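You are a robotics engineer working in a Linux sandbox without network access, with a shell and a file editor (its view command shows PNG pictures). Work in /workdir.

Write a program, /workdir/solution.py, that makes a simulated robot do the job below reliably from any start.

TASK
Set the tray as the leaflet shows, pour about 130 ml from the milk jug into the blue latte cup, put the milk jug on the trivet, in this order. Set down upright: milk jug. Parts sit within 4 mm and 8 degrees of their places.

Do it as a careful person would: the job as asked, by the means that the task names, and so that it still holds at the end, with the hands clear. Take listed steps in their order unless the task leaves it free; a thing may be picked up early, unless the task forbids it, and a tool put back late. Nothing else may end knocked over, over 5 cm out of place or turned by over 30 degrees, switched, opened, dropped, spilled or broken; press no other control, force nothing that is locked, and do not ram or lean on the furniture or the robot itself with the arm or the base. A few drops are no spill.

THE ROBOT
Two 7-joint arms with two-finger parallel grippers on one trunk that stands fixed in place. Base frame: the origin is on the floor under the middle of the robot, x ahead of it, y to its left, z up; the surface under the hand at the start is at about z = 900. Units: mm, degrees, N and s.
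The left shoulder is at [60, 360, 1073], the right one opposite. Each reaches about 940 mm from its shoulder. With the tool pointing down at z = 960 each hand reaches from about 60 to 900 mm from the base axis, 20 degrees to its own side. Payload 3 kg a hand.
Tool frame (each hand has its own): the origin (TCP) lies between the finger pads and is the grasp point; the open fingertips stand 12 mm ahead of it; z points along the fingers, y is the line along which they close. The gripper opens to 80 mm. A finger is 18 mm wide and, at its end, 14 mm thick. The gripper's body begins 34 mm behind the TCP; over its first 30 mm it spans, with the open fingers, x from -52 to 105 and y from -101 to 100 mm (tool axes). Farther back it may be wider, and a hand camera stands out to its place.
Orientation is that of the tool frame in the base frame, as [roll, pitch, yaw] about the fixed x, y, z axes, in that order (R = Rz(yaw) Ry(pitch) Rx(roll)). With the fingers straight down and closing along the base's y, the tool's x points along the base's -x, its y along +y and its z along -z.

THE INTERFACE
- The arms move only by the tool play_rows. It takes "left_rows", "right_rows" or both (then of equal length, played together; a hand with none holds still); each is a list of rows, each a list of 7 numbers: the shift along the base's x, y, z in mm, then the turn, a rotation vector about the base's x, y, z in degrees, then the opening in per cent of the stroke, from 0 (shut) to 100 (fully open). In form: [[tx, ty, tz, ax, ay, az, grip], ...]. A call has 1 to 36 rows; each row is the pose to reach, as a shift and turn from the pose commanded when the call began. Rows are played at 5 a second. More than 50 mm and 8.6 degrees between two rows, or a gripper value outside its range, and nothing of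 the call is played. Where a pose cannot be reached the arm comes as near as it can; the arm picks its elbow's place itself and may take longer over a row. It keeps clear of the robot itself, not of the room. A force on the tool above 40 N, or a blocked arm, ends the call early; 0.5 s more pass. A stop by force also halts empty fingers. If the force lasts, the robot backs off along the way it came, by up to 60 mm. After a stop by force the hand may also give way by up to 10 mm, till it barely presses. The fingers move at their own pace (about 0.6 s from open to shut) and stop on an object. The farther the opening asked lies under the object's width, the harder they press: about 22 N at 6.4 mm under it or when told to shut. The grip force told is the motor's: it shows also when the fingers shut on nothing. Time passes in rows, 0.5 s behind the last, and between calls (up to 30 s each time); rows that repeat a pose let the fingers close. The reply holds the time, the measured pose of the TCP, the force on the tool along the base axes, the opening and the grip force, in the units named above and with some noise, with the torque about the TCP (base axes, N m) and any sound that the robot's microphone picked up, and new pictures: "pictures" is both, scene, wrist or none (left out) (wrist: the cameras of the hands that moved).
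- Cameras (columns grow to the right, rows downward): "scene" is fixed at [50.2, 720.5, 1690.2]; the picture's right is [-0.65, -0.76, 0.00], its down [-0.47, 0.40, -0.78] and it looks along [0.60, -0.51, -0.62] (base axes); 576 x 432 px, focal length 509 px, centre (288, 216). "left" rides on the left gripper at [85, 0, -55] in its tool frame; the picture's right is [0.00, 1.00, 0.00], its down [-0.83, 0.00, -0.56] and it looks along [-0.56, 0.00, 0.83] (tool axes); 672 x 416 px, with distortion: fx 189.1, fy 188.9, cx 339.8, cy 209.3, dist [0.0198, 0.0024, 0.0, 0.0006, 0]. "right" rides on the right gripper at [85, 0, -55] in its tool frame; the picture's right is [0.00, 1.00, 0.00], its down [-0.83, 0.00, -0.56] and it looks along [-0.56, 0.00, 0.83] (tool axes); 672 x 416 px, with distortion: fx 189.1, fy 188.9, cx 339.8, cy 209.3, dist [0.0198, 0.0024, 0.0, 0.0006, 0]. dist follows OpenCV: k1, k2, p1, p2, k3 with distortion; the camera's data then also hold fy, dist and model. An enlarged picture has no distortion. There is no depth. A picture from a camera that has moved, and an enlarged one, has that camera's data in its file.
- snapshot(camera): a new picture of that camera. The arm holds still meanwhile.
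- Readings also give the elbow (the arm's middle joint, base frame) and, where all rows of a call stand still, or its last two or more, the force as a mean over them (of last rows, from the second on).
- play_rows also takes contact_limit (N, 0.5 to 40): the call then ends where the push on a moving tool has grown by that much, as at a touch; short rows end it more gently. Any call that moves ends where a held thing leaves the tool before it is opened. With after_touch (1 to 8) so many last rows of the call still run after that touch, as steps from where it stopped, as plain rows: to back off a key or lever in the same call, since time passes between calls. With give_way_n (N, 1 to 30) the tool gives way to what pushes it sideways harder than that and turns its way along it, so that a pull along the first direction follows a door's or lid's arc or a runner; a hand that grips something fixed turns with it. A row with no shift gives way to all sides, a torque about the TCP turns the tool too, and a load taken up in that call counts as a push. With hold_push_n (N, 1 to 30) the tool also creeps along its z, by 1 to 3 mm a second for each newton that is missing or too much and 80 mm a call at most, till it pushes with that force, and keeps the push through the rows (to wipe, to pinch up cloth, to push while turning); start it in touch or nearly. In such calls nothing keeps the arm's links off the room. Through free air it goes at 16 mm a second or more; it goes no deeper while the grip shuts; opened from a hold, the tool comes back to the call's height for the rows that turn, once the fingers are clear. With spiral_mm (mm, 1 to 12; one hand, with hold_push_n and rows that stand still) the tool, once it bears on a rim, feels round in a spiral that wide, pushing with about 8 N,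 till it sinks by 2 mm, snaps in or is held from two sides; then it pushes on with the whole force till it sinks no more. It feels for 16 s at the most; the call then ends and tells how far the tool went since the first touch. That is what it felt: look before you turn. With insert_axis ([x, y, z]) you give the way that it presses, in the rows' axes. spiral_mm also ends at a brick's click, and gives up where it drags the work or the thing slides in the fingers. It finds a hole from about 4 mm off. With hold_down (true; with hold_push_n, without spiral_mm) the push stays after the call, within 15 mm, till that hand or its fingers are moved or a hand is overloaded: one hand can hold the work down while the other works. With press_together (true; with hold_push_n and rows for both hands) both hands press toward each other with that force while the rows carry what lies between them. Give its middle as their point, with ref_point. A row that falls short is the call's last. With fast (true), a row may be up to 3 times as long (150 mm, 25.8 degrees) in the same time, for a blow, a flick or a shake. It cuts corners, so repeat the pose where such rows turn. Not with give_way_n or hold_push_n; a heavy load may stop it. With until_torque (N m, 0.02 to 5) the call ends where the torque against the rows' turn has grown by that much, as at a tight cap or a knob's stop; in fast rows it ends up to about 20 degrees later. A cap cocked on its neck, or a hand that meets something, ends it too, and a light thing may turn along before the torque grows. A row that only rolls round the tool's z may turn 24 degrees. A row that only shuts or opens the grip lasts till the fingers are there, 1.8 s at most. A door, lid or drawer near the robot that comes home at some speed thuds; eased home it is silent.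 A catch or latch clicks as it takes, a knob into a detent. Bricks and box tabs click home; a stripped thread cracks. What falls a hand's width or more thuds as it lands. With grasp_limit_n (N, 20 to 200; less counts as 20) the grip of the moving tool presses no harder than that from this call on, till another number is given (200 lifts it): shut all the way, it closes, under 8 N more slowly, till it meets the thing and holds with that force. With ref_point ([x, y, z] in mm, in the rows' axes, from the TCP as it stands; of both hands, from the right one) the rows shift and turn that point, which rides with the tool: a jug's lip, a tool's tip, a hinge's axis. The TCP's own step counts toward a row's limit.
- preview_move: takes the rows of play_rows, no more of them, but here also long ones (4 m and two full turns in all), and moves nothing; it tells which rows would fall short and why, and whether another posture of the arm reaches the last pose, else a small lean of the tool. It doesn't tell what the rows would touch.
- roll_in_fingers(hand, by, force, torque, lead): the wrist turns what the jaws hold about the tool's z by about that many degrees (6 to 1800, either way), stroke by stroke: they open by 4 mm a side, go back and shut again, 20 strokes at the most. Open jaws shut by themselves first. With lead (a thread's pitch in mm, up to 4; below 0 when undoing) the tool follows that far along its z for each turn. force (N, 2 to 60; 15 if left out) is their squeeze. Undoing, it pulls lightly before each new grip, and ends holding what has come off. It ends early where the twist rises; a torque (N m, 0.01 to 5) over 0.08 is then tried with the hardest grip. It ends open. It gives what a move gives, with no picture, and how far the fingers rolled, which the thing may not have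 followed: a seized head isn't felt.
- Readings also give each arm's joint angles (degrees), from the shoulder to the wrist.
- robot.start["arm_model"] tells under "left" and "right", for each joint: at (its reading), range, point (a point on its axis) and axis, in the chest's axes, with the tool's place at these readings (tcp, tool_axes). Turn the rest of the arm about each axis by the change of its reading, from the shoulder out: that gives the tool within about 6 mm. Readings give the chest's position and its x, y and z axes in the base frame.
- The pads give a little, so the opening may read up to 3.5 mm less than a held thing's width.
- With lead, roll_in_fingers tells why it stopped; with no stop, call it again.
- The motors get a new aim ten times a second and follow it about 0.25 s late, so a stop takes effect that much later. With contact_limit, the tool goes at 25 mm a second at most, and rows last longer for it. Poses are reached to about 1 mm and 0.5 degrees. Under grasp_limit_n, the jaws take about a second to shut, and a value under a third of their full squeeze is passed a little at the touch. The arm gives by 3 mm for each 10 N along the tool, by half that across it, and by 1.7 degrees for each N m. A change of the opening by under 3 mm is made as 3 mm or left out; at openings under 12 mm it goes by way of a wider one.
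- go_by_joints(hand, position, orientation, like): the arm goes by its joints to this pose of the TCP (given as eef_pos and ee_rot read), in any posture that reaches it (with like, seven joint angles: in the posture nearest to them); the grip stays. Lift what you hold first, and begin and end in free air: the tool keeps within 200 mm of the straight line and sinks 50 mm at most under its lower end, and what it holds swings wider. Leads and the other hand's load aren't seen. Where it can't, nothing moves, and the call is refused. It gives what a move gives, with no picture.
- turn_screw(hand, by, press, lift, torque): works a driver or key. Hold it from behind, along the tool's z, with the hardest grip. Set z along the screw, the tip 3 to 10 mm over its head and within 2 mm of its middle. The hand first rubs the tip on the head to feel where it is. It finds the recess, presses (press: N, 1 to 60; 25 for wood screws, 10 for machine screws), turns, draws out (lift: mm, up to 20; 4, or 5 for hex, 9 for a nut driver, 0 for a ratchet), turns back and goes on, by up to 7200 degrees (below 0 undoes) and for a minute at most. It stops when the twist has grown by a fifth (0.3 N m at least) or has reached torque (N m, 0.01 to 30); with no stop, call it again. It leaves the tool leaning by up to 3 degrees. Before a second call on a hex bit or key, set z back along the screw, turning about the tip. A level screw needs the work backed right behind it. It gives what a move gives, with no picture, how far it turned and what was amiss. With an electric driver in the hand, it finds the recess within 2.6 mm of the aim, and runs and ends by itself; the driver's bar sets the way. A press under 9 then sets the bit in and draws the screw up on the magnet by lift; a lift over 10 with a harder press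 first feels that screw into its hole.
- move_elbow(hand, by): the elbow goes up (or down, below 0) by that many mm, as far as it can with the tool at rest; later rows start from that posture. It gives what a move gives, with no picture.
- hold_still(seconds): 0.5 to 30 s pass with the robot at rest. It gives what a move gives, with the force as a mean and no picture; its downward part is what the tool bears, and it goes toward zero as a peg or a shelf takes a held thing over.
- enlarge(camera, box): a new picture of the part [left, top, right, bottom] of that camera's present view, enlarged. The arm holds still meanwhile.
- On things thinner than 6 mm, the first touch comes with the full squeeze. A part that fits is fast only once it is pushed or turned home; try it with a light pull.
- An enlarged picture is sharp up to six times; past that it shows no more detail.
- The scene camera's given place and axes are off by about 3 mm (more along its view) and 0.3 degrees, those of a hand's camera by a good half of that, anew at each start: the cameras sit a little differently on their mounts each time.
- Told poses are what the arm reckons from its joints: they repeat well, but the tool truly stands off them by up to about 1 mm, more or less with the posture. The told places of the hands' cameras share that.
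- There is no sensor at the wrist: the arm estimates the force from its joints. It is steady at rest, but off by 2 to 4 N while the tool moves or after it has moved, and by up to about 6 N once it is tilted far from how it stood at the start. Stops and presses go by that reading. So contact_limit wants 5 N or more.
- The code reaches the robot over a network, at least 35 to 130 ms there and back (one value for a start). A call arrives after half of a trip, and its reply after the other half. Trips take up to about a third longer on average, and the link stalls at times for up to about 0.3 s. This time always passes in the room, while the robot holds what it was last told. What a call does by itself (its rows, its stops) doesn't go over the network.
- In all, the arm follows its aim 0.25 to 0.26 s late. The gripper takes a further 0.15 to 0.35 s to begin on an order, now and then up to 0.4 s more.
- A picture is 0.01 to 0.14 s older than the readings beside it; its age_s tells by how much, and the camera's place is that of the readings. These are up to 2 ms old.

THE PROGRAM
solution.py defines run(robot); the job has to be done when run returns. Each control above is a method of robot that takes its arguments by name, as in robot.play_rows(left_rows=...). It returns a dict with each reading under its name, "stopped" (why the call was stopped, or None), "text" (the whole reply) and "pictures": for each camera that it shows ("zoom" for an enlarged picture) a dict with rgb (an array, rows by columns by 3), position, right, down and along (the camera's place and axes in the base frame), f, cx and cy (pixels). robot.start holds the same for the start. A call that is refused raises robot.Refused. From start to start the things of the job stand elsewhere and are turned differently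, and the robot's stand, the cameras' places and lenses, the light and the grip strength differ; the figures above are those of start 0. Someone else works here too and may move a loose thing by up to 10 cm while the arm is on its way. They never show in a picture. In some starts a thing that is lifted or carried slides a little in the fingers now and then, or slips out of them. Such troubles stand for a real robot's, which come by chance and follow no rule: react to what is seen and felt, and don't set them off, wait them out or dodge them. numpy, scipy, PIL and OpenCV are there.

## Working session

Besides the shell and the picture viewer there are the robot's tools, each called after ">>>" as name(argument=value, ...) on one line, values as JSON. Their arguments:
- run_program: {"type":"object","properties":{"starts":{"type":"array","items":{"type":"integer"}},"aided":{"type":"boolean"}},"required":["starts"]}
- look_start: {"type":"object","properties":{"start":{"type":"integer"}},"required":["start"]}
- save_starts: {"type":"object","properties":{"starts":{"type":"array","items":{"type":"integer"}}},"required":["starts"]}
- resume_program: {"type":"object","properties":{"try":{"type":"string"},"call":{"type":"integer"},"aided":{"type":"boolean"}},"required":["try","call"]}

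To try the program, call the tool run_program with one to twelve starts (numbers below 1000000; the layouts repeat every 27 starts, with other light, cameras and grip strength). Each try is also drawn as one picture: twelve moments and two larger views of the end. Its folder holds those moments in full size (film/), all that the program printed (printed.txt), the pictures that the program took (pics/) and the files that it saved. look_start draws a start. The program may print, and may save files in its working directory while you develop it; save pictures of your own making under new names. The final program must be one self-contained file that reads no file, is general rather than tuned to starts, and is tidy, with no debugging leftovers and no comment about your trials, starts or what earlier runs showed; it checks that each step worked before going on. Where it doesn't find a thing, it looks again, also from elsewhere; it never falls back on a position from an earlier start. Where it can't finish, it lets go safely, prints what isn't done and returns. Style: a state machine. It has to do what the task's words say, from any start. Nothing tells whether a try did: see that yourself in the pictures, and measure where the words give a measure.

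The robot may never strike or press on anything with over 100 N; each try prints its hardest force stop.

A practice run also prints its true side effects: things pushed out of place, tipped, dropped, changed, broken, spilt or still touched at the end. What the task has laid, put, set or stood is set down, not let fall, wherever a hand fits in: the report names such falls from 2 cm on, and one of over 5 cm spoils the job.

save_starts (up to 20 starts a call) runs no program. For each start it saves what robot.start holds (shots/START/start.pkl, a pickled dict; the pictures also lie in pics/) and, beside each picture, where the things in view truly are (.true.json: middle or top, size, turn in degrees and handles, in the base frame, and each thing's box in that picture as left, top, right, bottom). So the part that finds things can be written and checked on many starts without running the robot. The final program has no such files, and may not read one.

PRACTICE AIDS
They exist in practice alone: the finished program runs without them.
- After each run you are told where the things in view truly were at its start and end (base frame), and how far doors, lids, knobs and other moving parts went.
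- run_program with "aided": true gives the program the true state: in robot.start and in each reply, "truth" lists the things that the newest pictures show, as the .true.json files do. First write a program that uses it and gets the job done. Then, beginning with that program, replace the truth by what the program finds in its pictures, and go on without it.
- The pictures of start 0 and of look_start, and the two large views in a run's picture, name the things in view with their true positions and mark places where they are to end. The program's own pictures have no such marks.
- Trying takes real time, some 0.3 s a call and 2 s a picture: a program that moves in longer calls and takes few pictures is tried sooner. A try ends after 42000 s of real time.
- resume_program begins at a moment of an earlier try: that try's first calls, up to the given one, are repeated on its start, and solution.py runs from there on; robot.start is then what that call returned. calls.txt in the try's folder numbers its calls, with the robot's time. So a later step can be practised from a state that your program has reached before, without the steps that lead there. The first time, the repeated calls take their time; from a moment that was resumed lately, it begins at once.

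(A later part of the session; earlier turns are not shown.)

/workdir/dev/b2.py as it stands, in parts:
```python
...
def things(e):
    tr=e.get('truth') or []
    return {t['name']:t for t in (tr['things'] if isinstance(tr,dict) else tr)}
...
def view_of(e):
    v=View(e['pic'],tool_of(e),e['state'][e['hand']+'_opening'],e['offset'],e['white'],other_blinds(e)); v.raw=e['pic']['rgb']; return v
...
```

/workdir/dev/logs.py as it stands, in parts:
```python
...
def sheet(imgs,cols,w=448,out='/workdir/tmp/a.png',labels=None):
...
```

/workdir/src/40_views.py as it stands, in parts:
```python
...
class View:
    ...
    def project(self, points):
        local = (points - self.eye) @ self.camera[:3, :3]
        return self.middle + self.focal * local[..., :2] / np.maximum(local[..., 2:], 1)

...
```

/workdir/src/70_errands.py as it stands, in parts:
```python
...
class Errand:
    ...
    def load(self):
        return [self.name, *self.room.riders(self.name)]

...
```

```bash
cd /workdir && cat dev/y0.py dev/build.sh dev/x9h.py dev/x9.py dev/ed.py; ls runs | tail -30
```

```text
# dev overlay: logs pictures, truth and errors to files; the logic stays unaided
import pickle,time,traceback
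np.set_printoptions(precision=1,suppress=True,linewidth=200)
SIZE_Z={TRAY:16,TRIVET:8,SAUCER:21,BISCUIT_DISH:22,SUGAR_DISH:19,BISCUIT:19,SUGAR:16,SPOON:8,CUP:65,JUG:110}
OFFX={CUP:17.5,JUG:9}
SHORT={TRAY:'tray',TRIVET:'trivet',SAUCER:'saucer',BISCUIT_DISH:'green',SUGAR_DISH:'blue',BISCUIT:'biscuit',SUGAR:'lump',SPOON:'spoon',CUP:'cup',JUG:'jug',MACHINE:'machine'}
class D: log=[]; T={}; n=0; tag=''; lines=[]; link=None; job=None; scores=[]; states=[]; trace=[]
def say(*a): D.lines.append(f"{D.n:3d} {D.link.readings['time_s']:6.1f} "+' '.join(str(x) for x in a))
_call=Link.call
def _note(r):
    tr=r.get('truth')
    for t in (tr['things'] if isinstance(tr,dict) else tr or []):
        old=D.T.get(t['name']); D.T[t['name']]=t
        if old and t['name'] in SHORT and D.job and not D.job.room.holder(t['name']) and not (D.job.errand and D.job.errand.name==t['name'] and D.job.errand.lifted is not None) and length(vec(old['centre'])-t['centre'])>2.5: say('  TRUTH MOVED',SHORT[t['name']],old['centre'],t['centre'],'yaw',old['yaw'],t['yaw'],'tilt',t['tilt'])
def call(s,name,**a):
    D.link=s; r=_call(s,name,**a); D.n+=1; _note(r)
    D.trace.append(dict(n=D.n,name=name,args={k:(v[-1],len(v)) if k.endswith('_rows') else v for k,v in a.items()},state={k:v for k,v in s.readings.items() if k not in('pictures','truth','text','arm_model')},T={k:(t['centre'],t['yaw'],t['tilt']) for k,t in D.T.items() if k in SHORT},text=r.get('text','')[-300:] if r.get('stopped') or name=='move_elbow' else ''))
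    if r.get('stopped'): say('  stopped:',r['stopped'])
    if name=='enlarge':
        p=r['pictures']['zoom']; arm=[x for x in D.job.room.arms if x.side==a['camera']][0]
        D.log.append(dict(pic={**p,'rgb':None,'png':cv2.imencode('.png',p['rgb'])[1]},hand=a['camera'],tag=D.tag,truth=r.get('truth'),call=D.n,offset=arm.camera.offset,white=arm.camera.white,
            beliefs={n:D.job.room.pose(n) for n in D.job.room.poses},held=[x.held for x in D.job.room.arms],state={k:v for k,v in s.readings.items() if k not in('pictures','truth','text','arm_model')}))
    return r
Link.call=call
def err(name,P):
    t=D.T.get(name)
    if not t: return f'at {place_of(P)} tilt {tilt_of(P):.0f}'
    tt=t['tilt'] if name!=SUGAR else abs(wrapped(t['tilt'],90))
    return f"err {at(P,OFFX.get(name,0),0,SIZE_Z[name]/2)-vec(t['centre'])} tilt {tilt_of(P):.1f}/{tt:.0f}"+(f" yaw {wrapped(yaw_of(P)-t['yaw'],90 if name==SUGAR else 360):.1f}" if len(LOOKS[name].spins)>1 else '')
_bf=best_fit
def best_fit(*a,**k):
    r=_bf(*a,**k); D.scores+=[r[1],r[2]]; return r
_track=Scout.track
def track(s,name,arms,views=None):
    D.tag='track '+SHORT[name]; D.scores=[]; b=s.room.pose(name); r=_track(s,name,arms,views); P=s.room.pose(name); h=s.room.holder(name)
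    say(f'  #{len(D.log)-1} track',SHORT[name],''.join(a.side[0] for a in arms),r,'/'.join('%.2f'%x for x in D.scores),'moved %.1f'%length(place_of(P)-place_of(b)),err(name,P),f'held o={h.opening}' if h else ''); return r
Scout.track=track
_spot=Scout.spot; _cu=Scout.close_ups; _credit=Scout.credit; _search=search; _identify=identify
def spot(s,name,views,middle,half):
    global search,identify
    D.tag='spot '+SHORT[name]; t0=time.process_time(); txt=[]
    def good(P): t=D.T.get(name); return '' if not t else '*' if length(at(P,OFFX.get(name,0),0,SIZE_Z[name]/2)-vec(t['centre']))<6 else '!'
    def search(*a):
        global identify
        F=_search(*a); txt.extend('%.2f%s'%(m*s.credit(name,p),good(p)) for p,m in sorted(F,key=lambda f:-f[1]*s.credit(name,f[0]))[:4]); txt.append('|')
        def identify(*a): p,m=_identify(*a); txt.append('%.2f%s'%(m,good(p))); return p,m
        return F
    try: r=_spot(s,name,views,middle,half)
    finally: search,identify=_search,_identify
    say(f'  #{len(D.log)-1} spot',SHORT[name],r,*txt,err(name,s.room.poses[name]) if r else '','cpu %.1f'%(time.process_time()-t0)); D.tag='tile'; return r
Scout.spot=spot
_sm=Scout.spot_machine
def sm(s,g):
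    r=_sm(s,g); t=D.T.get('power button'); say('  machine',r,place_of(s.room.machine) if r else '',t and t['centre']); return r
Scout.spot_machine=sm
_dl=drink_level
def drink_level(*a):
    r=_dl(*a); p=D.job.pourer; say(f'  #{len(D.log)-1} level %.2f clear %.3f milk %.1f tilt %.1f'%(*r,cup_volume(r[0])-cup_volume(p.espresso or r[0]),tilt_of(D.job.room.pose(JUG))),'true tilt',D.T.get(JUG,{}).get('tilt'),'o',p.arm.opening); return r
_ip=Errand.is_in_place
def ip(s,l=1.0):
    r=_ip(s,l); txt=''
    if D.T:
        def tp(n): t=D.T[n]; return frame(t['centre'])@rz(t['yaw'])@shift(-OFFX.get(n,0),0,-SIZE_Z[n]/2)
        b,pl,per=PLACES[s.name]; G=frame(place_of(tp(b)))@rz(D.T[TRAY]['yaw'])@pl; E=inverse(G)@tp(s.name)
        txt=f"TRUE {place_of(E)} yaw {wrapped(yaw_of(E),per) if per else 0:.1f} tilt {D.T[s.name]['tilt']}"
    say('  placed',SHORT[s.name],r,s.room.offset(s.name),txt); return r
Errand.is_in_place=ip
def wrap(n):
    f=getattr(Service,n)
    def g(s,*a):
        e=s.errand; arm=e and e.arm; D.tag=n
        if n=='take_setback': say('SETBACK',a[0])
        elif n not in('plan','choose_step'): say(n,SHORT.get(s.step,s.step),*((arm.side,'o',arm.opening,'q',arm.joints.round().astype(int)) if arm else ()))
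        if n=='approach': D.states.append((D.n,dict(poses=dict(s.room.poses),machine=s.room.machine,done=set(s.done),cams=[(a.camera.mount,a.camera.offset,a.camera.white) for a in s.room.arms])))
        return f(s,*a)
    setattr(Service,n,g)
for n in 'survey plan approach take pour carry set_down check inspect take_setback recover search finish'.split(): wrap(n)
def run(robot):
    _note(robot.start); D.job=job=Service(robot); D.link=job.room.arms[0].link; D.link.readings.setdefault('time_s',0)
    try: job.run()
    except Exception: say(traceback.format_exc()); raise
    finally:
        say('end cpu %.0f'%time.process_time()); open('dev.txt','w').write('\n'.join(D.lines)+'\n'); pickle.dump(D.log,open('log.pkl','wb')); pickle.dump(D.trace,open('trace.pkl','wb'))
#!/bin/bash
# build.sh [extra files] -> solution.py
cd /workdir; python3 - "$@" <<'P'
import sys,glob
fs=sorted(glob.glob('src/*.py'))+['dev/'+a for a in sys.argv[1:]]
open('solution.py','w').write('\n\n\n'.join(open(f).read().strip('\n') for f in fs)+'\n')
P
python3 -m py_compile solution.py
import cv2
def tools(robot):
    def show(tag,r):
        tr=r.get('truth') or []; T={t['name']:t for t in (tr['things'] if isinstance(tr,dict) else tr)}
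        print(tag,round(r['time_s'],1),r['right_eef_pos'][2],'Fz',r['right_contact_force'][2],*[(n[:3],*map(int,T[n]['centre']),int(T[n]['yaw']),T[n]['tilt']) for n in('milk jug','trivet') if n in T])
    def go(tag,d,g,n=1,**k): show(tag,robot.play_rows(right_rows=[[d[0]*(i+1)/n,d[1]*(i+1)/n,d[2]*(i+1)/n,0,0,0,g] for i in range(n)],**k))
    return show,go
def run(robot):
    show,go=tools(robot)
    for i in range(3): go('down',(0,0,-2),0,2)
    for i in range(3): go('wait',(0,0,0),0,2)
    go('up',(0,0,30),0,4)
    for i in range(5): go('wait',(0,0,0),0,3)
    go('up',(0,0,100),0,6)
    for i in range(2): go('wait',(0,0,0),0,10)
    robot.snapshot(camera='left'); robot.snapshot(camera='right')
def sub(f,a,b,n=1):
    f='/workdir/'+f; s=open(f).read(); assert s.count(a)>=1,('missing',f,a)
    if n==1: assert s.count(a)==1,('several',f,a,s.count(a))
    open(f,'w').write(s.replace(a,b))
007_start0
008_start0
009_start0
010_start0
011_start0
012_start0
013_start0
013_start1
013_start10
013_start11
013_start2
013_start3
013_start4
013_start5
013_start6
013_start7
013_start8
013_start9
014_start0
015_start0
016_start0
017_start0
017_start18
017_start5
018_start13
018_start18
018_start3
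018_start5
019_start3
020_start3
```

```bash
cd /workdir && ls runs/018_start3 runs/018_start3/film runs/019_start3 runs/019_start3/pics runs/020_start3/pics; cat runs/019_start3/printed.txt; cat runs/020_start3/printed.txt; cat dev/tr.py
```

```text
runs/018_start3:
calls.txt
dev.txt
film
film.png
log.pkl
pics
printed.txt
solution.py
trace.pkl

runs/018_start3/film:
00_0s.png
01_38s.png
02_77s.png
03_102s.png
04_131s.png
05_169s.png
06_226s.png
07_284s.png
08_354s.png
09_439s.png
10_572s.png
11_686s.png

runs/019_start3:
calls.txt
film
film.png
printed.txt
solution.py

runs/020_start3/pics:
440_left.json
440_left.png
441_right.json
441_right.png
down 520.2 [677.7, -41.6, 1003.0] F [0.3, -2.3, -3.5] o 2.9 ('mil', [738.0, -68.0, 969.0], 148.0, 0) ('tri', [747.0, -74.0, 904.0], -46.0, 0)
down 521.2 [677.8, -41.9, 1000.9] F [0.4, -1.9, -2.4] o 2.9 ('mil', [738.0, -68.0, 967.0], 148.0, 0) ('tri', [747.0, -74.0, 904.0], -46.0, 0)
down 522.2 [677.8, -41.7, 999.4] F [1.2, -1.8, -2.3] o 2.9 ('mil', [738.0, -68.0, 966.0], 148.0, 0) ('tri', [748.0, -74.0, 905.0], -46.0, 2)
down 523.2 [678.1, -41.6, 997.8] F [1.0, -1.7, -0.9] o 2.9 ('mil', [738.0, -68.0, 964.0], 148.0, 0) ('tri', [748.0, -74.0, 905.0], -46.0, 1)
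down 524.2 [677.6, -41.6, 996.4] F [0.2, -1.4, 1.8] o 2.9 ('mil', [738.0, -68.0, 964.0], 148.0, 0) ('tri', [748.0, -74.0, 904.0], -46.0, 1)
wait 526.4 [677.6, -41.7, 996.2] F [0.0, -1.3, 2.0] o 2.9 ('mil', [738.0, -68.0, 963.0], 148.0, 0) ('tri', [748.0, -74.0, 904.0], -46.0, 0)
down 527.5 [677.5, -41.6, 996.0] F [-0.6, -1.9, 5.9] o 2.9 ('mil', [738.0, -68.0, 963.0], 148.0, 1) ('tri', [748.0, -74.0, 905.0], -46.0, 1)
open4 530.1 [678.1, -41.7, 993.6] F [1.3, -1.4, 1.8] o 7.7 ('mil', [739.0, -71.0, 964.0], 147.0, 1) ('tri', [749.0, -78.0, 905.0], -47.0, 1)
wait 531.5 [678.1, -41.6, 993.6] F [1.3, -1.3, 1.9] o 7.7 ('mil', [739.0, -71.0, 964.0], 147.0, 1) ('tri', [749.0, -78.0, 905.0], -47.0, 1)
open+down 532.9 [678.1, -41.5, 985.9] F [2.2, -2.1, 0.8] o 15.7 ('mil', [739.0, -71.0, 964.0], 147.0, 1) ('tri', [750.0, -78.0, 905.0], -46.0, 1)
wait 535.1 [678.1, -41.5, 986.0] F [2.0, -2.4, 1.2] o 15.7 ('mil', [742.0, -73.0, 964.0], 148.0, 1) ('tri', [752.0, -80.0, 905.0], -45.0, 1)
back 536.5 [665.6, -60.6, 986.1] F [1.0, -2.4, 1.4] o 15.7 ('mil', [743.0, -79.0, 963.0], 147.0, 1) ('tri', [753.0, -85.0, 905.0], -46.0, 1)
back 537.9 [653.6, -79.4, 985.9] F [1.8, -1.0, 1.2] o 15.7 ('mil', [754.0, -91.0, 964.0], 141.0, 2) ('tri', [755.0, -128.0, 906.0], -60.0, 2)
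wait 543.5 [653.7, -79.4, 985.9] F [1.8, -1.1, 1.1] o 15.7 ('mil', [755.0, -92.0, 963.0], 141.0, 2) ('tri', [755.0, -129.0, 905.0], -60.0, 2)
wait 549.1 [653.7, -79.4, 985.9] F [1.8, -1.0, 1.1] o 15.7 ('mil', [755.0, -92.0, 963.0], 141.0, 2) ('tri', [755.0, -129.0, 905.0], -60.0, 2)
down 520.2 1003.0 Fz -3.5 ('mil', 738, -68, 969, 148, 0) ('tri', 747, -74, 904, -46, 0)
down 521.2 1000.9 Fz -2.4 ('mil', 738, -68, 967, 148, 0) ('tri', 747, -74, 904, -46, 0)
down 522.2 999.4 Fz -2.3 ('mil', 738, -68, 966, 148, 0) ('tri', 748, -74, 905, -46, 2)
wait 523.2 999.4 Fz -2.3 ('mil', 738, -68, 966, 148, 0) ('tri', 748, -74, 905, -46, 2)
wait 524.2 999.4 Fz -2.2 ('mil', 738, -68, 966, 148, 0) ('tri', 747, -74, 905, -46, 2)
wait 525.2 999.4 Fz -2.1 ('mil', 738, -68, 966, 148, 0) ('tri', 747, -74, 905, -46, 2)
up 526.6 1029.6 Fz -2.9 ('mil', 738, -68, 996, 148, 0) ('tri', 747, -74, 906, -46, 2)
wait 527.8 1029.4 Fz -3.0 ('mil', 738, -68, 996, 148, 0) ('tri', 747, -74, 906, -46, 2)
wait 529.0 1029.5 Fz -2.9 ('mil', 738, -68, 996, 148, 0) ('tri', 747, -74, 906, -46, 2)
wait 530.2 1029.5 Fz -3.0 ('mil', 738, -68, 996, 148, 0) ('tri', 747, -74, 906, -46, 2)
wait 531.5 1029.5 Fz -2.9 ('mil', 738, -68, 996, 148, 0) ('tri', 747, -74, 906, -46, 2)
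wait 532.7 1029.5 Fz -2.9 ('mil', 738, -68, 996, 148, 0) ('tri', 747, -74, 906, -46, 2)
up 534.5 1128.8 Fz -3.1 ('mil', 737, -68, 1095, 148, 1) ('tri', 747, -74, 906, -46, 2)
wait 537.1 1128.9 Fz -3.5 ('mil', 738, -68, 1095, 148, 1) ('tri', 747, -74, 906, -46, 2)
wait 539.7 1128.9 Fz -3.5 ('mil', 738, -68, 1095, 148, 1) ('tri', 747, -74, 906, -46, 2)
# tr.py RUN from to [thing]
import pickle,sys,numpy as np
T=pickle.load(open(f'/workdir/runs/{sys.argv[1]}/trace.pkl','rb'))
for t in T:
    if int(sys.argv[2])<=t['n']<=int(sys.argv[3]) and t['name']!='enlarge':
        a=t['args']; h='left' if 'left_rows' in a or a.get('hand')=='left' else 'right'; s=t['state']; r=a.get(h+'_rows')
        th=[f"{k[:12]} {v}" for k,v in t['T'].items() if len(sys.argv)>4 and k.endswith(sys.argv[4])]
        print(t['n'],'%.1f'%s['time_s'],h[0],(f"x{r[1]} g{r[0][6]*.8:.0f}" if r else t['name']),'T' if 'contact_limit' in a else '',s[h+'_eef_pos'],'F',s[h+'_contact_force'],'o',s[h+'_opening'],'gf',s[h+'_grip_force'],*(['q',np.round(s[h+'_joint angles']).astype(int)] if len(sys.argv)<5 else th),t['text'][-150:])ls: cannot access 'runs/019_start3/pics': No such file or directory
```

```bash
cd /workdir && cat tmp/tab.py | head -30; python3 - <<'P'
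import json,glob
for s in range(27):
    fs=glob.glob(f'shots/{s}/pics/*scene.true.json')
    if not fs: continue
    T=json.load(open(fs[0])); T=T['things'] if isinstance(T,dict) else T
    d={t['name']:t for t in T}
    if s==0: print([ (t['name'],t['centre'],t.get('size')) for t in T])
    print(s,[(n[:10],d[n]['centre'],d[n].get('tilt')) for n in d if 'trivet' in n or 'ground' in n or 'heap' in n or 'knock' in n or 'tamp' in n])
P
```

```text
import json,numpy as np
names=['serving board','blue latte cup','milk jug','trivet','latte saucer','latte spoon','biscuit dish','sugar dish','almond biscuit','sugar lump','crockery board']
print(names)
for s in range(27):
    T={}
    for cam in ['scene','left','right']:
        for t in json.load(open(f'shots/{s}/pics/000_{cam}.true.json'))['things']: T[t['name']]=t
    o=f'{s:2d} '
    for n in names:
        if n in T:
            t=T[n]; c=t['centre']
            o+=f"|{c[0]:.0f},{c[1]:.0f}"
            if n in('serving board','blue latte cup','milk jug','latte spoon','crockery board'): o+=f" y{t['yaw']:.0f}"
            if n in('latte saucer','biscuit dish','sugar dish','almond biscuit','sugar lump'): o+=f",{c[2]:.0f}"
            if t['tilt']: o+=f" T{t['tilt']}"
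        else: o+='|-'
    print(o, [k for k in T if k not in names and 'size' in T[k]])
[('serving board', [594.0, 74.0, 908.0], [330.0, 190.0, 16.0]), ('latte saucer', [707.0, -218.0, 920.0], [140.0, 140.0, 21.0]), ('blue latte cup', [776.0, 134.0, 932.0], [135.0, 100.0, 65.0]), ('biscuit dish', [632.0, -361.0, 921.0], [58.0, 58.0, 22.0]), ('sugar dish', [577.0, -161.0, 919.0], [48.0, 48.0, 19.0]), ('almond biscuit', [615.0, -464.0, 916.0], [33.0, 33.0, 19.0]), ('sugar lump', [725.0, -440.0, 918.0], [16.0, 16.0, 16.0]), ('latte spoon', [553.0, -261.0, 923.0], [120.0, 22.0, 8.0]), ('milk jug', [765.0, -13.0, 955.0], [133.0, 88.0, 110.0]), ('trivet', [898.0, -185.0, 904.0], [112.0, 112.0, 8.0]), ('crockery board', [635.0, -302.0, 909.0], [310.0, 240.0, 19.0]), ('power button', [902.0, 174.0, 1192.0], None), ('dose dial', [893.0, 131.0, 1176.0], None), ('grind button', [896.0, 174.0, 1168.0], None)]
0 [('trivet', [898.0, -185.0, 904.0], 0)]
1 [('trivet', [808.0, 24.0, 904.0], 0)]
2 [('trivet', [719.0, -27.0, 904.0], 0)]
3 [('trivet', [747.0, -74.0, 904.0], 0)]
4 [('trivet', [856.0, -96.0, 904.0], 0)]
5 [('trivet', [908.0, 8.0, 904.0], 0)]
6 [('trivet', [893.0, -134.0, 904.0], 0)]
7 [('trivet', [847.0, -198.0, 904.0], 0)]
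8 [('trivet', [882.0, -23.0, 904.0], 0)]
9 [('trivet', [836.0, -227.0, 904.0], 0)]
10 [('trivet', [855.0, -115.0, 904.0], 0)]
11 [('trivet', [794.0, -143.0, 904.0], 0)]
12 [('trivet', [846.0, -63.0, 904.0], 0)]
13 [('trivet', [845.0, -76.0, 904.0], 0)]
14 [('trivet', [888.0, 3.0, 904.0], 0)]
15 [('trivet', [856.0, -192.0, 904.0], 0)]
16 [('trivet', [911.0, -15.0, 904.0], 0)]
17 [('trivet', [888.0, -24.0, 904.0], 0)]
18 [('trivet', [857.0, -71.0, 904.0], 0)]
19 [('trivet', [759.0, -155.0, 904.0], 0)]
20 [('trivet', [897.0, -123.0, 904.0], 0)]
21 [('trivet', [833.0, -70.0, 904.0], 0)]
22 [('trivet', [765.0, -124.0, 904.0], 0)]
23 [('trivet', [889.0, -49.0, 904.0], 0)]
24 [('trivet', [752.0, -122.0, 904.0], 0)]
25 [('trivet', [851.0, -70.0, 904.0], 0)]
26 [('trivet', [881.0, -46.0, 904.0], 0)]
```

```bash
cd /workdir && ls runs/020_start3 runs/020_start3/film && python3 - <<'P'
import cv2,numpy as np
a=cv2.imread('runs/020_start3/pics/440_left.png'); b=cv2.imread('runs/020_start3/pics/441_right.png')
cv2.imwrite('tmp/a.png',np.vstack([cv2.resize(a,None,fx=1.5,fy=1.5),cv2.resize(b,None,fx=1.5,fy=1.5)]))
P
```

```text
runs/020_start3:
calls.txt
film
film.png
pics
printed.txt
solution.py

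runs/020_start3/film:
00_518s.png
01_518s.png
02_518s.png
03_518s.png
04_518s.png
05_518s.png
06_540s.png
07_540s.png
08_540s.png
09_540s.png
10_540s.png
11_540s.png
```

View /workdir/runs/020_start3/film.png

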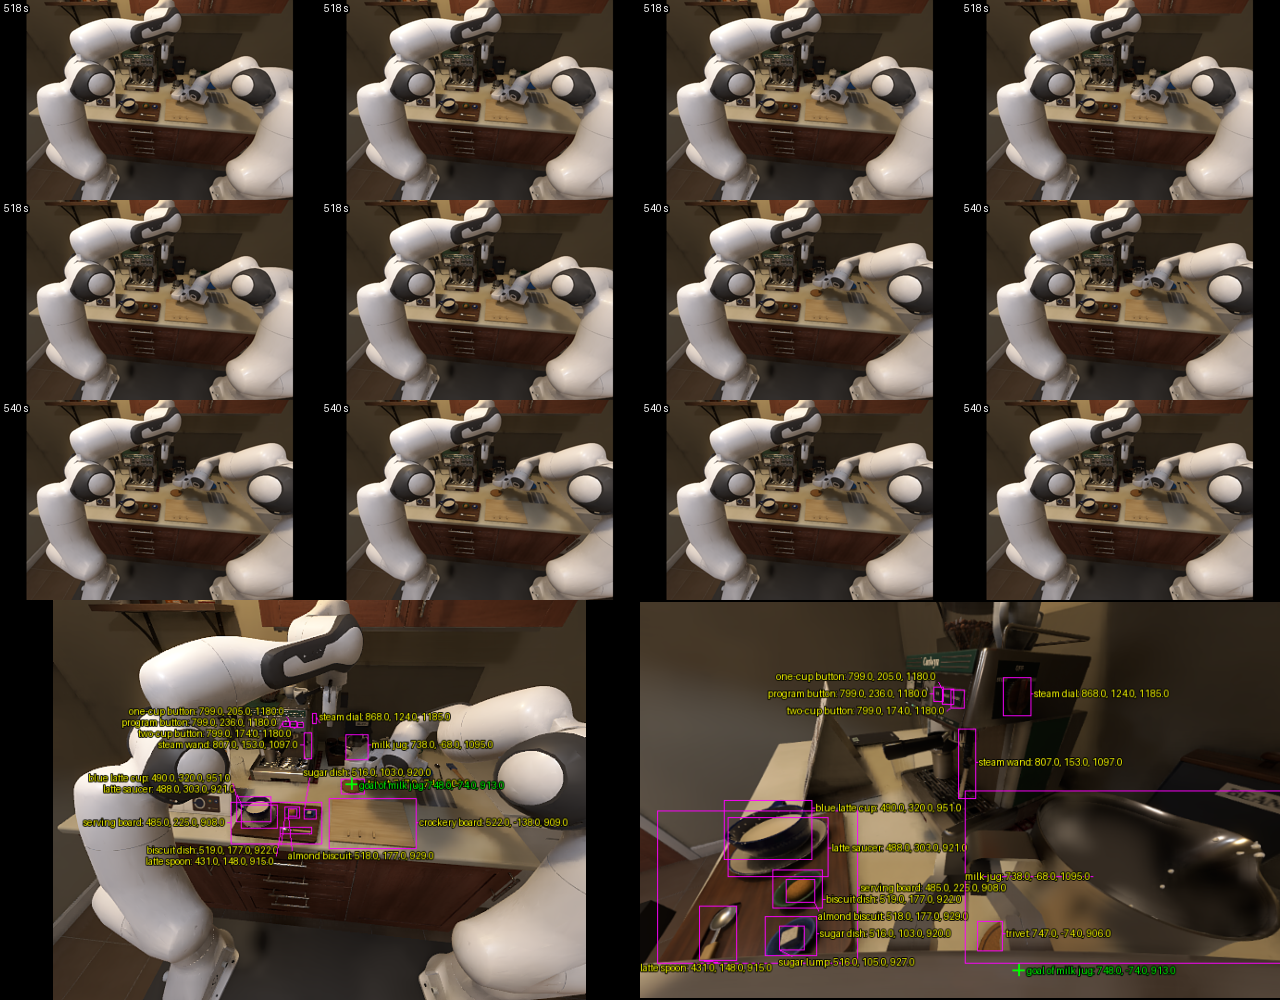

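```bash
cd /workdir && cat dev/logs.py; for s in 3 13 18 5; do grep -h "spot trivet" runs/018_start$s/dev.txt | head -1; done
```

```text
import pickle,cv2,numpy as np,sys
def load(run):
    L=pickle.load(open(f'/workdir/runs/{run}/log.pkl','rb'))
    for e in L:
        p=e['pic']
        if p and p.get('rgb') is None: p['rgb']=cv2.imdecode(p['png'],1)
    return L
def sheet(imgs,cols,w=448,out='/workdir/tmp/a.png',labels=None):
    ims=[]
    for i,im in enumerate(imgs):
        im=np.clip(im,0,255).astype(np.uint8)
        if im.ndim==2: im=np.dstack([im]*3)
        im=cv2.resize(im,(w,round(w*imgs[0].shape[0]/imgs[0].shape[1])),interpolation=cv2.INTER_AREA if im.shape[1]>w else cv2.INTER_LINEAR).copy()
        if labels: cv2.putText(im,str(labels[i]),(3,13),0,0.45,(255,255,0),1)
        ims.append(im)
    while len(ims)%cols: ims.append(0*ims[0])
    cv2.imwrite(out,np.vstack([np.hstack(ims[i:i+cols]) for i in range(0,len(ims),cols)])[...,::-1])
if __name__=='__main__':
    L=load(sys.argv[1]); idx=[int(a) for a in sys.argv[3:]]
    if not idx: print([(i,e['hand'][0],e['tag']) for i,e in enumerate(L)])
    else: sheet([L[i]['pic']['rgb'] for i in idx],int(sys.argv[2]),w=min(672,1800//int(sys.argv[2])),labels=[f"{i} {L[i]['hand']} {L[i]['tag']}" for i in idx])
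 54   66.7   #45 spot trivet True 0.70* | 0.66* err [-1.4  0.8 -1.2] tilt 0.2/0 cpu 0.7
 50   68.4   #41 spot trivet False 0.00* |  cpu 0.3
 50   63.3   #41 spot trivet True 0.66* | 0.65* err [-1.9  0.1 -1.2] tilt 0.4/0 cpu 0.7
 50   68.6   #41 spot trivet True 0.69* | 0.66* err [ 1.8  0.6 -0.3] tilt 0.3/0 cpu 0.7
```

```bash
cd /workdir && python3 - <<'P'
import sys; sys.path.insert(0,'dev')
from logs import *
ims=[];lab=[]
for s,i in ((3,45),(13,41),(18,41),(5,41)):
    L=load(f'018_start{s}')
    for j in (i-1,i):
        im=L[j]['pic']['rgb'].astype(float); im=255*(im/np.percentile(im,99))**0.7
        ims.append(im); lab.append(f"s{s} {j} {L[j]['hand']}")
sheet(ims,4,w=440,labels=lab)
P
```

```text
(no output)
```

View /workdir/tmp/a.png

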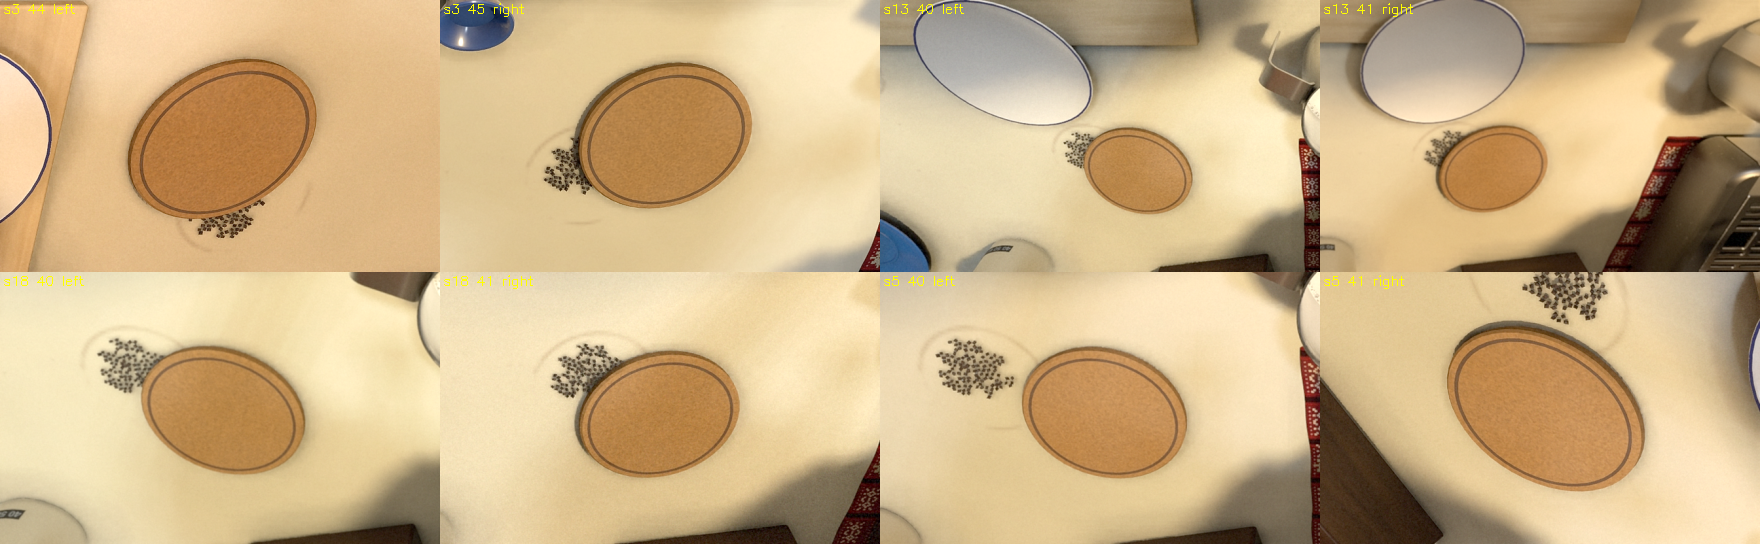

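```bash
cd /workdir && cat dev/b2.py | head -40; ls -d runs/013*; python3 - <<'P'
import json,numpy as np
for s in range(27):
    T={}
    for cam in ['scene','left','right']:
        for t in json.load(open(f'shots/{s}/pics/000_{cam}.true.json'))['things']: T[t['name']]=t
    m=T.get('power button',{}).get('centre'); t=T['trivet']['centre']
    print(s, m and (np.array(t)-m)[:2], end=' | ')
P
```

```text
# offline access to src/*.py and the y0 logs
import glob,sys,pickle,json,os
sys.path.insert(0,'/workdir/dev')
for f in sorted(glob.glob('/workdir/src/*.py')): exec(compile(open(f).read(),f,'exec'))
from logs import load,sheet
np.set_printoptions(precision=2,suppress=True,linewidth=200)
SIZE_Z={TRAY:16,TRIVET:8,SAUCER:21,BISCUIT_DISH:22,SUGAR_DISH:19,BISCUIT:19,SUGAR:16,SPOON:8,CUP:65,JUG:110}
OFFX={CUP:17.5,JUG:9}
NAME={'tray':TRAY,'trivet':TRIVET,'saucer':SAUCER,'green':BISCUIT_DISH,'blue':SUGAR_DISH,'biscuit':BISCUIT,'lump':SUGAR,'spoon':SPOON,'cup':CUP,'jug':JUG}
def things(e):
    tr=e.get('truth') or []
    return {t['name']:t for t in (tr['things'] if isinstance(tr,dict) else tr)}
def true_pose(t): return frame(t['centre'])@rz(t['yaw'])@shift(-OFFX.get(t['name'],0),0,-SIZE_Z[t['name']]/2)
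def tool_of(e):
    s,h=e['state'],e['hand']
    return frame(s[h+'_eef_pos'],Rotation.from_euler('xyz',s[h+'_ee_rot'],degrees=True).as_matrix())
import types
_START=pickle.load(open('/workdir/shots/0/start.pkl','rb'))
def other_blinds(e):
    link=types.SimpleNamespace(readings={**_START,**e['state']})
    return Arm(link,'left' if e['hand']=='right' else 'right').blinds()
def view_of(e):
    v=View(e['pic'],tool_of(e),e['state'][e['hand']+'_opening'],e['offset'],e['white'],other_blinds(e)); v.raw=e['pic']['rgb']; return v
def blinds_of(e,name):
    return [s.placed(P) for n,P in e['beliefs'].items() if n not in(name,PLACES.get(name,(None,))[0]) for s in SHAPES[n]]
def overlay(v,look,poses,size=440,solids=(),margin=1.15,around=None,gamma=0.65):
    poses=np.reshape(poses,(-1,4,4))
    u=v.project(look.seen_from(poses[:1],v.eye)[0][0] if around is None else around); lo,hi=u.min(0),u.max(0); c=(lo+hi)/2; k=size/max((hi-lo).max()*margin,20)
    M=np.array([[k,0,size/2-k*c[0]],[0,k,size/2-k*c[1]]]); im=cv2.warpAffine((255*(v.raw/255)**gamma).astype(np.uint8),M,(size,size),flags=cv2.INTER_CUBIC)
    for P,col in zip(poses,((255,0,0),(0,255,0),(255,255,0))):
        p,a,w=look.seen_from(P[None],v.eye); ok=(w[0]>0.05)&v.shows(p[0],solids); u=v.project(p[0])
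        for q in u[ok]: cv2.circle(im,tuple(((M[:,:2]@q+M[:,2])*16).astype(int)),20,col,-1,cv2.LINE_AA,4)
    return im
runs/013_start0
runs/013_start1
runs/013_start10
runs/013_start11
runs/013_start2
runs/013_start3
runs/013_start4
runs/013_start5
runs/013_start6
runs/013_start7
runs/013_start8
runs/013_start9
0 [  -4. -359.] | 1 [ -44. -350.] | 2 [ -33. -351.] | 3 [ -55. -398.] | 4 [   4. -370.] | 5 None | 6 [  -9. -358.] | 7 None | 8 [ -20. -347.] | 9 [ -16. -401.] | 10 [ -47. -389.] | 11 [  -8. -367.] | 12 None | 13 [  -7. -400.] | 14 [ -14. -371.] | 15 [   4. -366.] | 16 None | 17 None | 18 [   5. -395.] | 19 [ -43. -379.] | 20 [  -5. -397.] | 21 [ -19. -394.] | 22 [ -37. -398.] | 23 [ -13. -373.] | 24 [ -50. -346.] | 25 [  -1. -394.] | 26 [ -21. -370.] | 
```

```bash
cd /workdir && export OMP_NUM_THREADS=1 && python3 - <<'P'
import sys; sys.path.insert(0,'dev')
from b2 import *
ims=[];lab=[]
for s,i in ((3,45),(13,41),(18,41),(5,41)):
    L=load(f'018_start{s}')
    T={}
    for e in L[:i+1]: T.update(things(e))
    c=vec(T['trivet']['centre']); m=T.get('power button',{}).get('centre')
    for j in (i-1,i):
        v=view_of(L[j]); line=np.arange(-130,130,0.6)
        X,Y=np.meshgrid(-line,-line,indexing='ij')
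        pts=np.stack([c[0]+X,c[1]+Y,np.full_like(X,901.5)],-1)
        u=v.project(pts).astype(np.float32); im=cv2.remap(v.raw,u,None,cv2.INTER_CUBIC).astype(float); im=255*(im/np.percentile(im,99))**0.7
        ims.append(im); lab.append(f"s{s} {L[j]['hand']} {None if m is None else (c-m)[:2]}")
sheet(ims,4,w=434,labels=lab)
P
```

```text
(no output)
```

View /workdir/tmp/a.png

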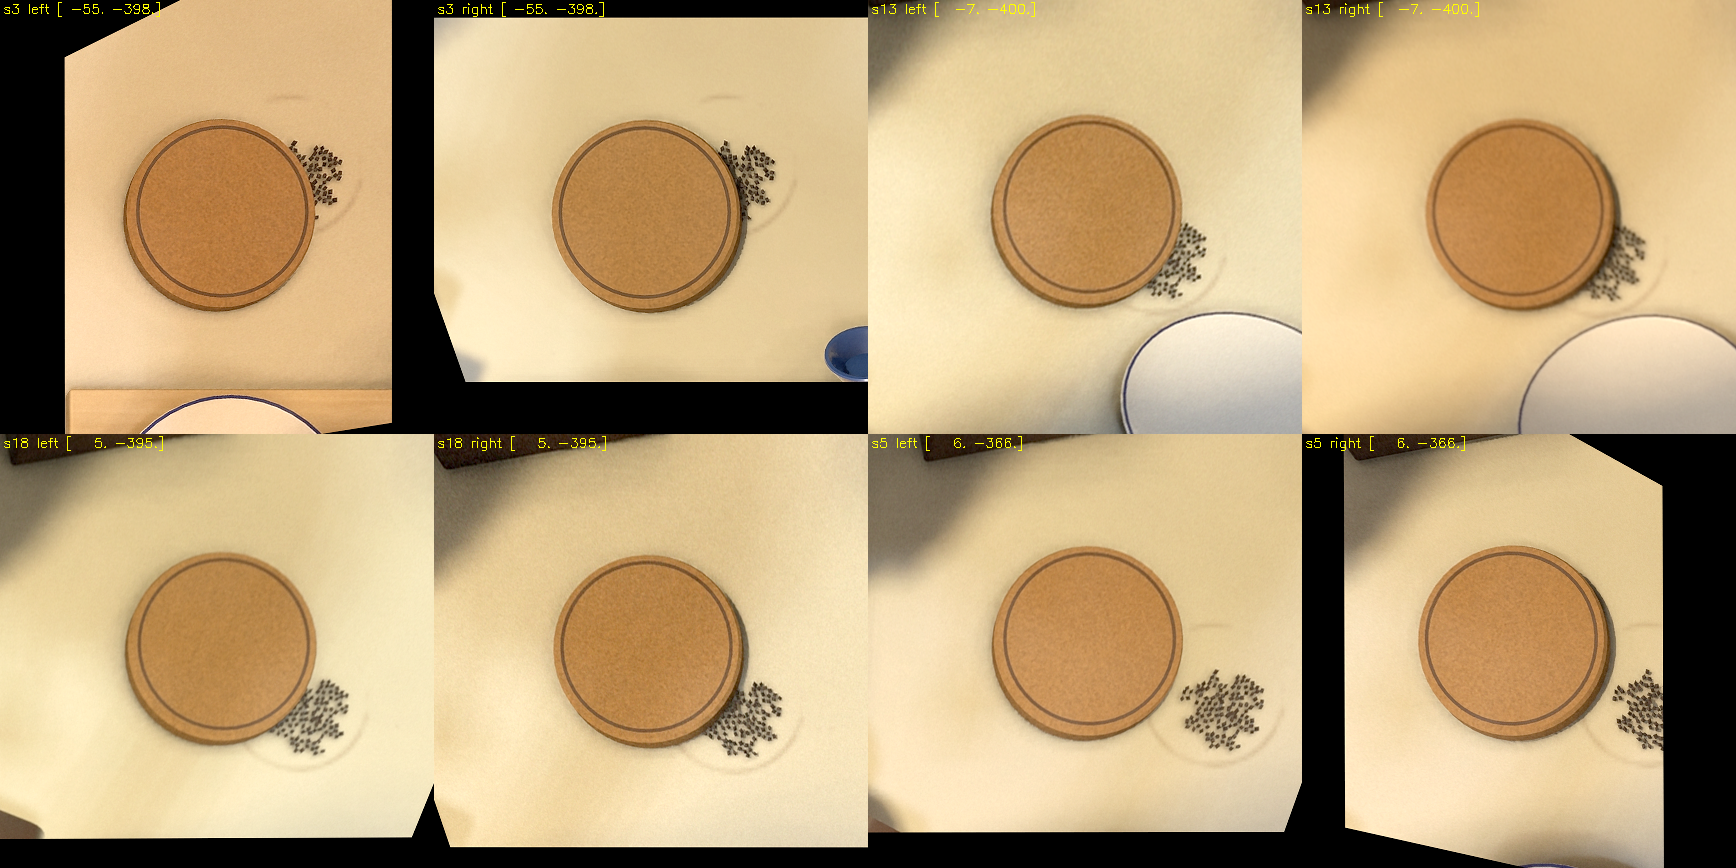

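```bash
cd /workdir && cat > dev/tj.py <<'P'
# tj.py RUN from to : jug and trivet truth by call
import pickle,sys,numpy as np
T=pickle.load(open(f'/workdir/runs/{sys.argv[1]}/trace.pkl','rb')); last=None
for t in T:
    if int(sys.argv[2])<=t['n']<=int(sys.argv[3]):
        s=t['state']; j,v=t['T']['milk jug'],t['T']['trivet']; a=np.radians(j[1]); ax=np.array(j[0][:2])-9*np.array([np.cos(a),np.sin(a)])
        if (j,v)!=last or 'right_rows' in t['args']: print(t['n'],'%.1f'%s['time_s'],'R' if 'right_rows' in t['args'] else ' ',np.round(s['right_eef_pos']).astype(int),'Fz',s['right_contact_force'][2],'o',s['right_opening'],'jug',ax.round().astype(int),int(j[0][2]),int(j[1]),j[2],'tri',*map(int,v[0]),int(v[1]),v[2],'off',(ax-v[0][:2]).round())
        last=(j,v)
P
for s in 18 3 5; do echo s$s; n=$(grep "set_down jug" runs/018_start$s/dev.txt | awk '{print $1}' | sed -n '$p;' ); grep -n "set_down jug" runs/018_start$s/dev.txt | cut -c1-40; done
```

```text
s18
162:289  401.1 set_down jug right o 17.8
201:378  516.6 set_down jug right o 2.9 
233:413  573.4 set_down jug right o 17.8
248:433  609.6 set_down jug right o 2.9 
s3
155:283  394.0 set_down jug right o 17.9
194:373  510.3 set_down jug right o 2.9 
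216:419  572.0 set_down jug left o 17.9 
228:440  603.0 set_down jug right o 2.9 
s5
155:285  412.2 set_down jug left o 17.8 
197:381  530.5 set_down jug right o 2.8 
```

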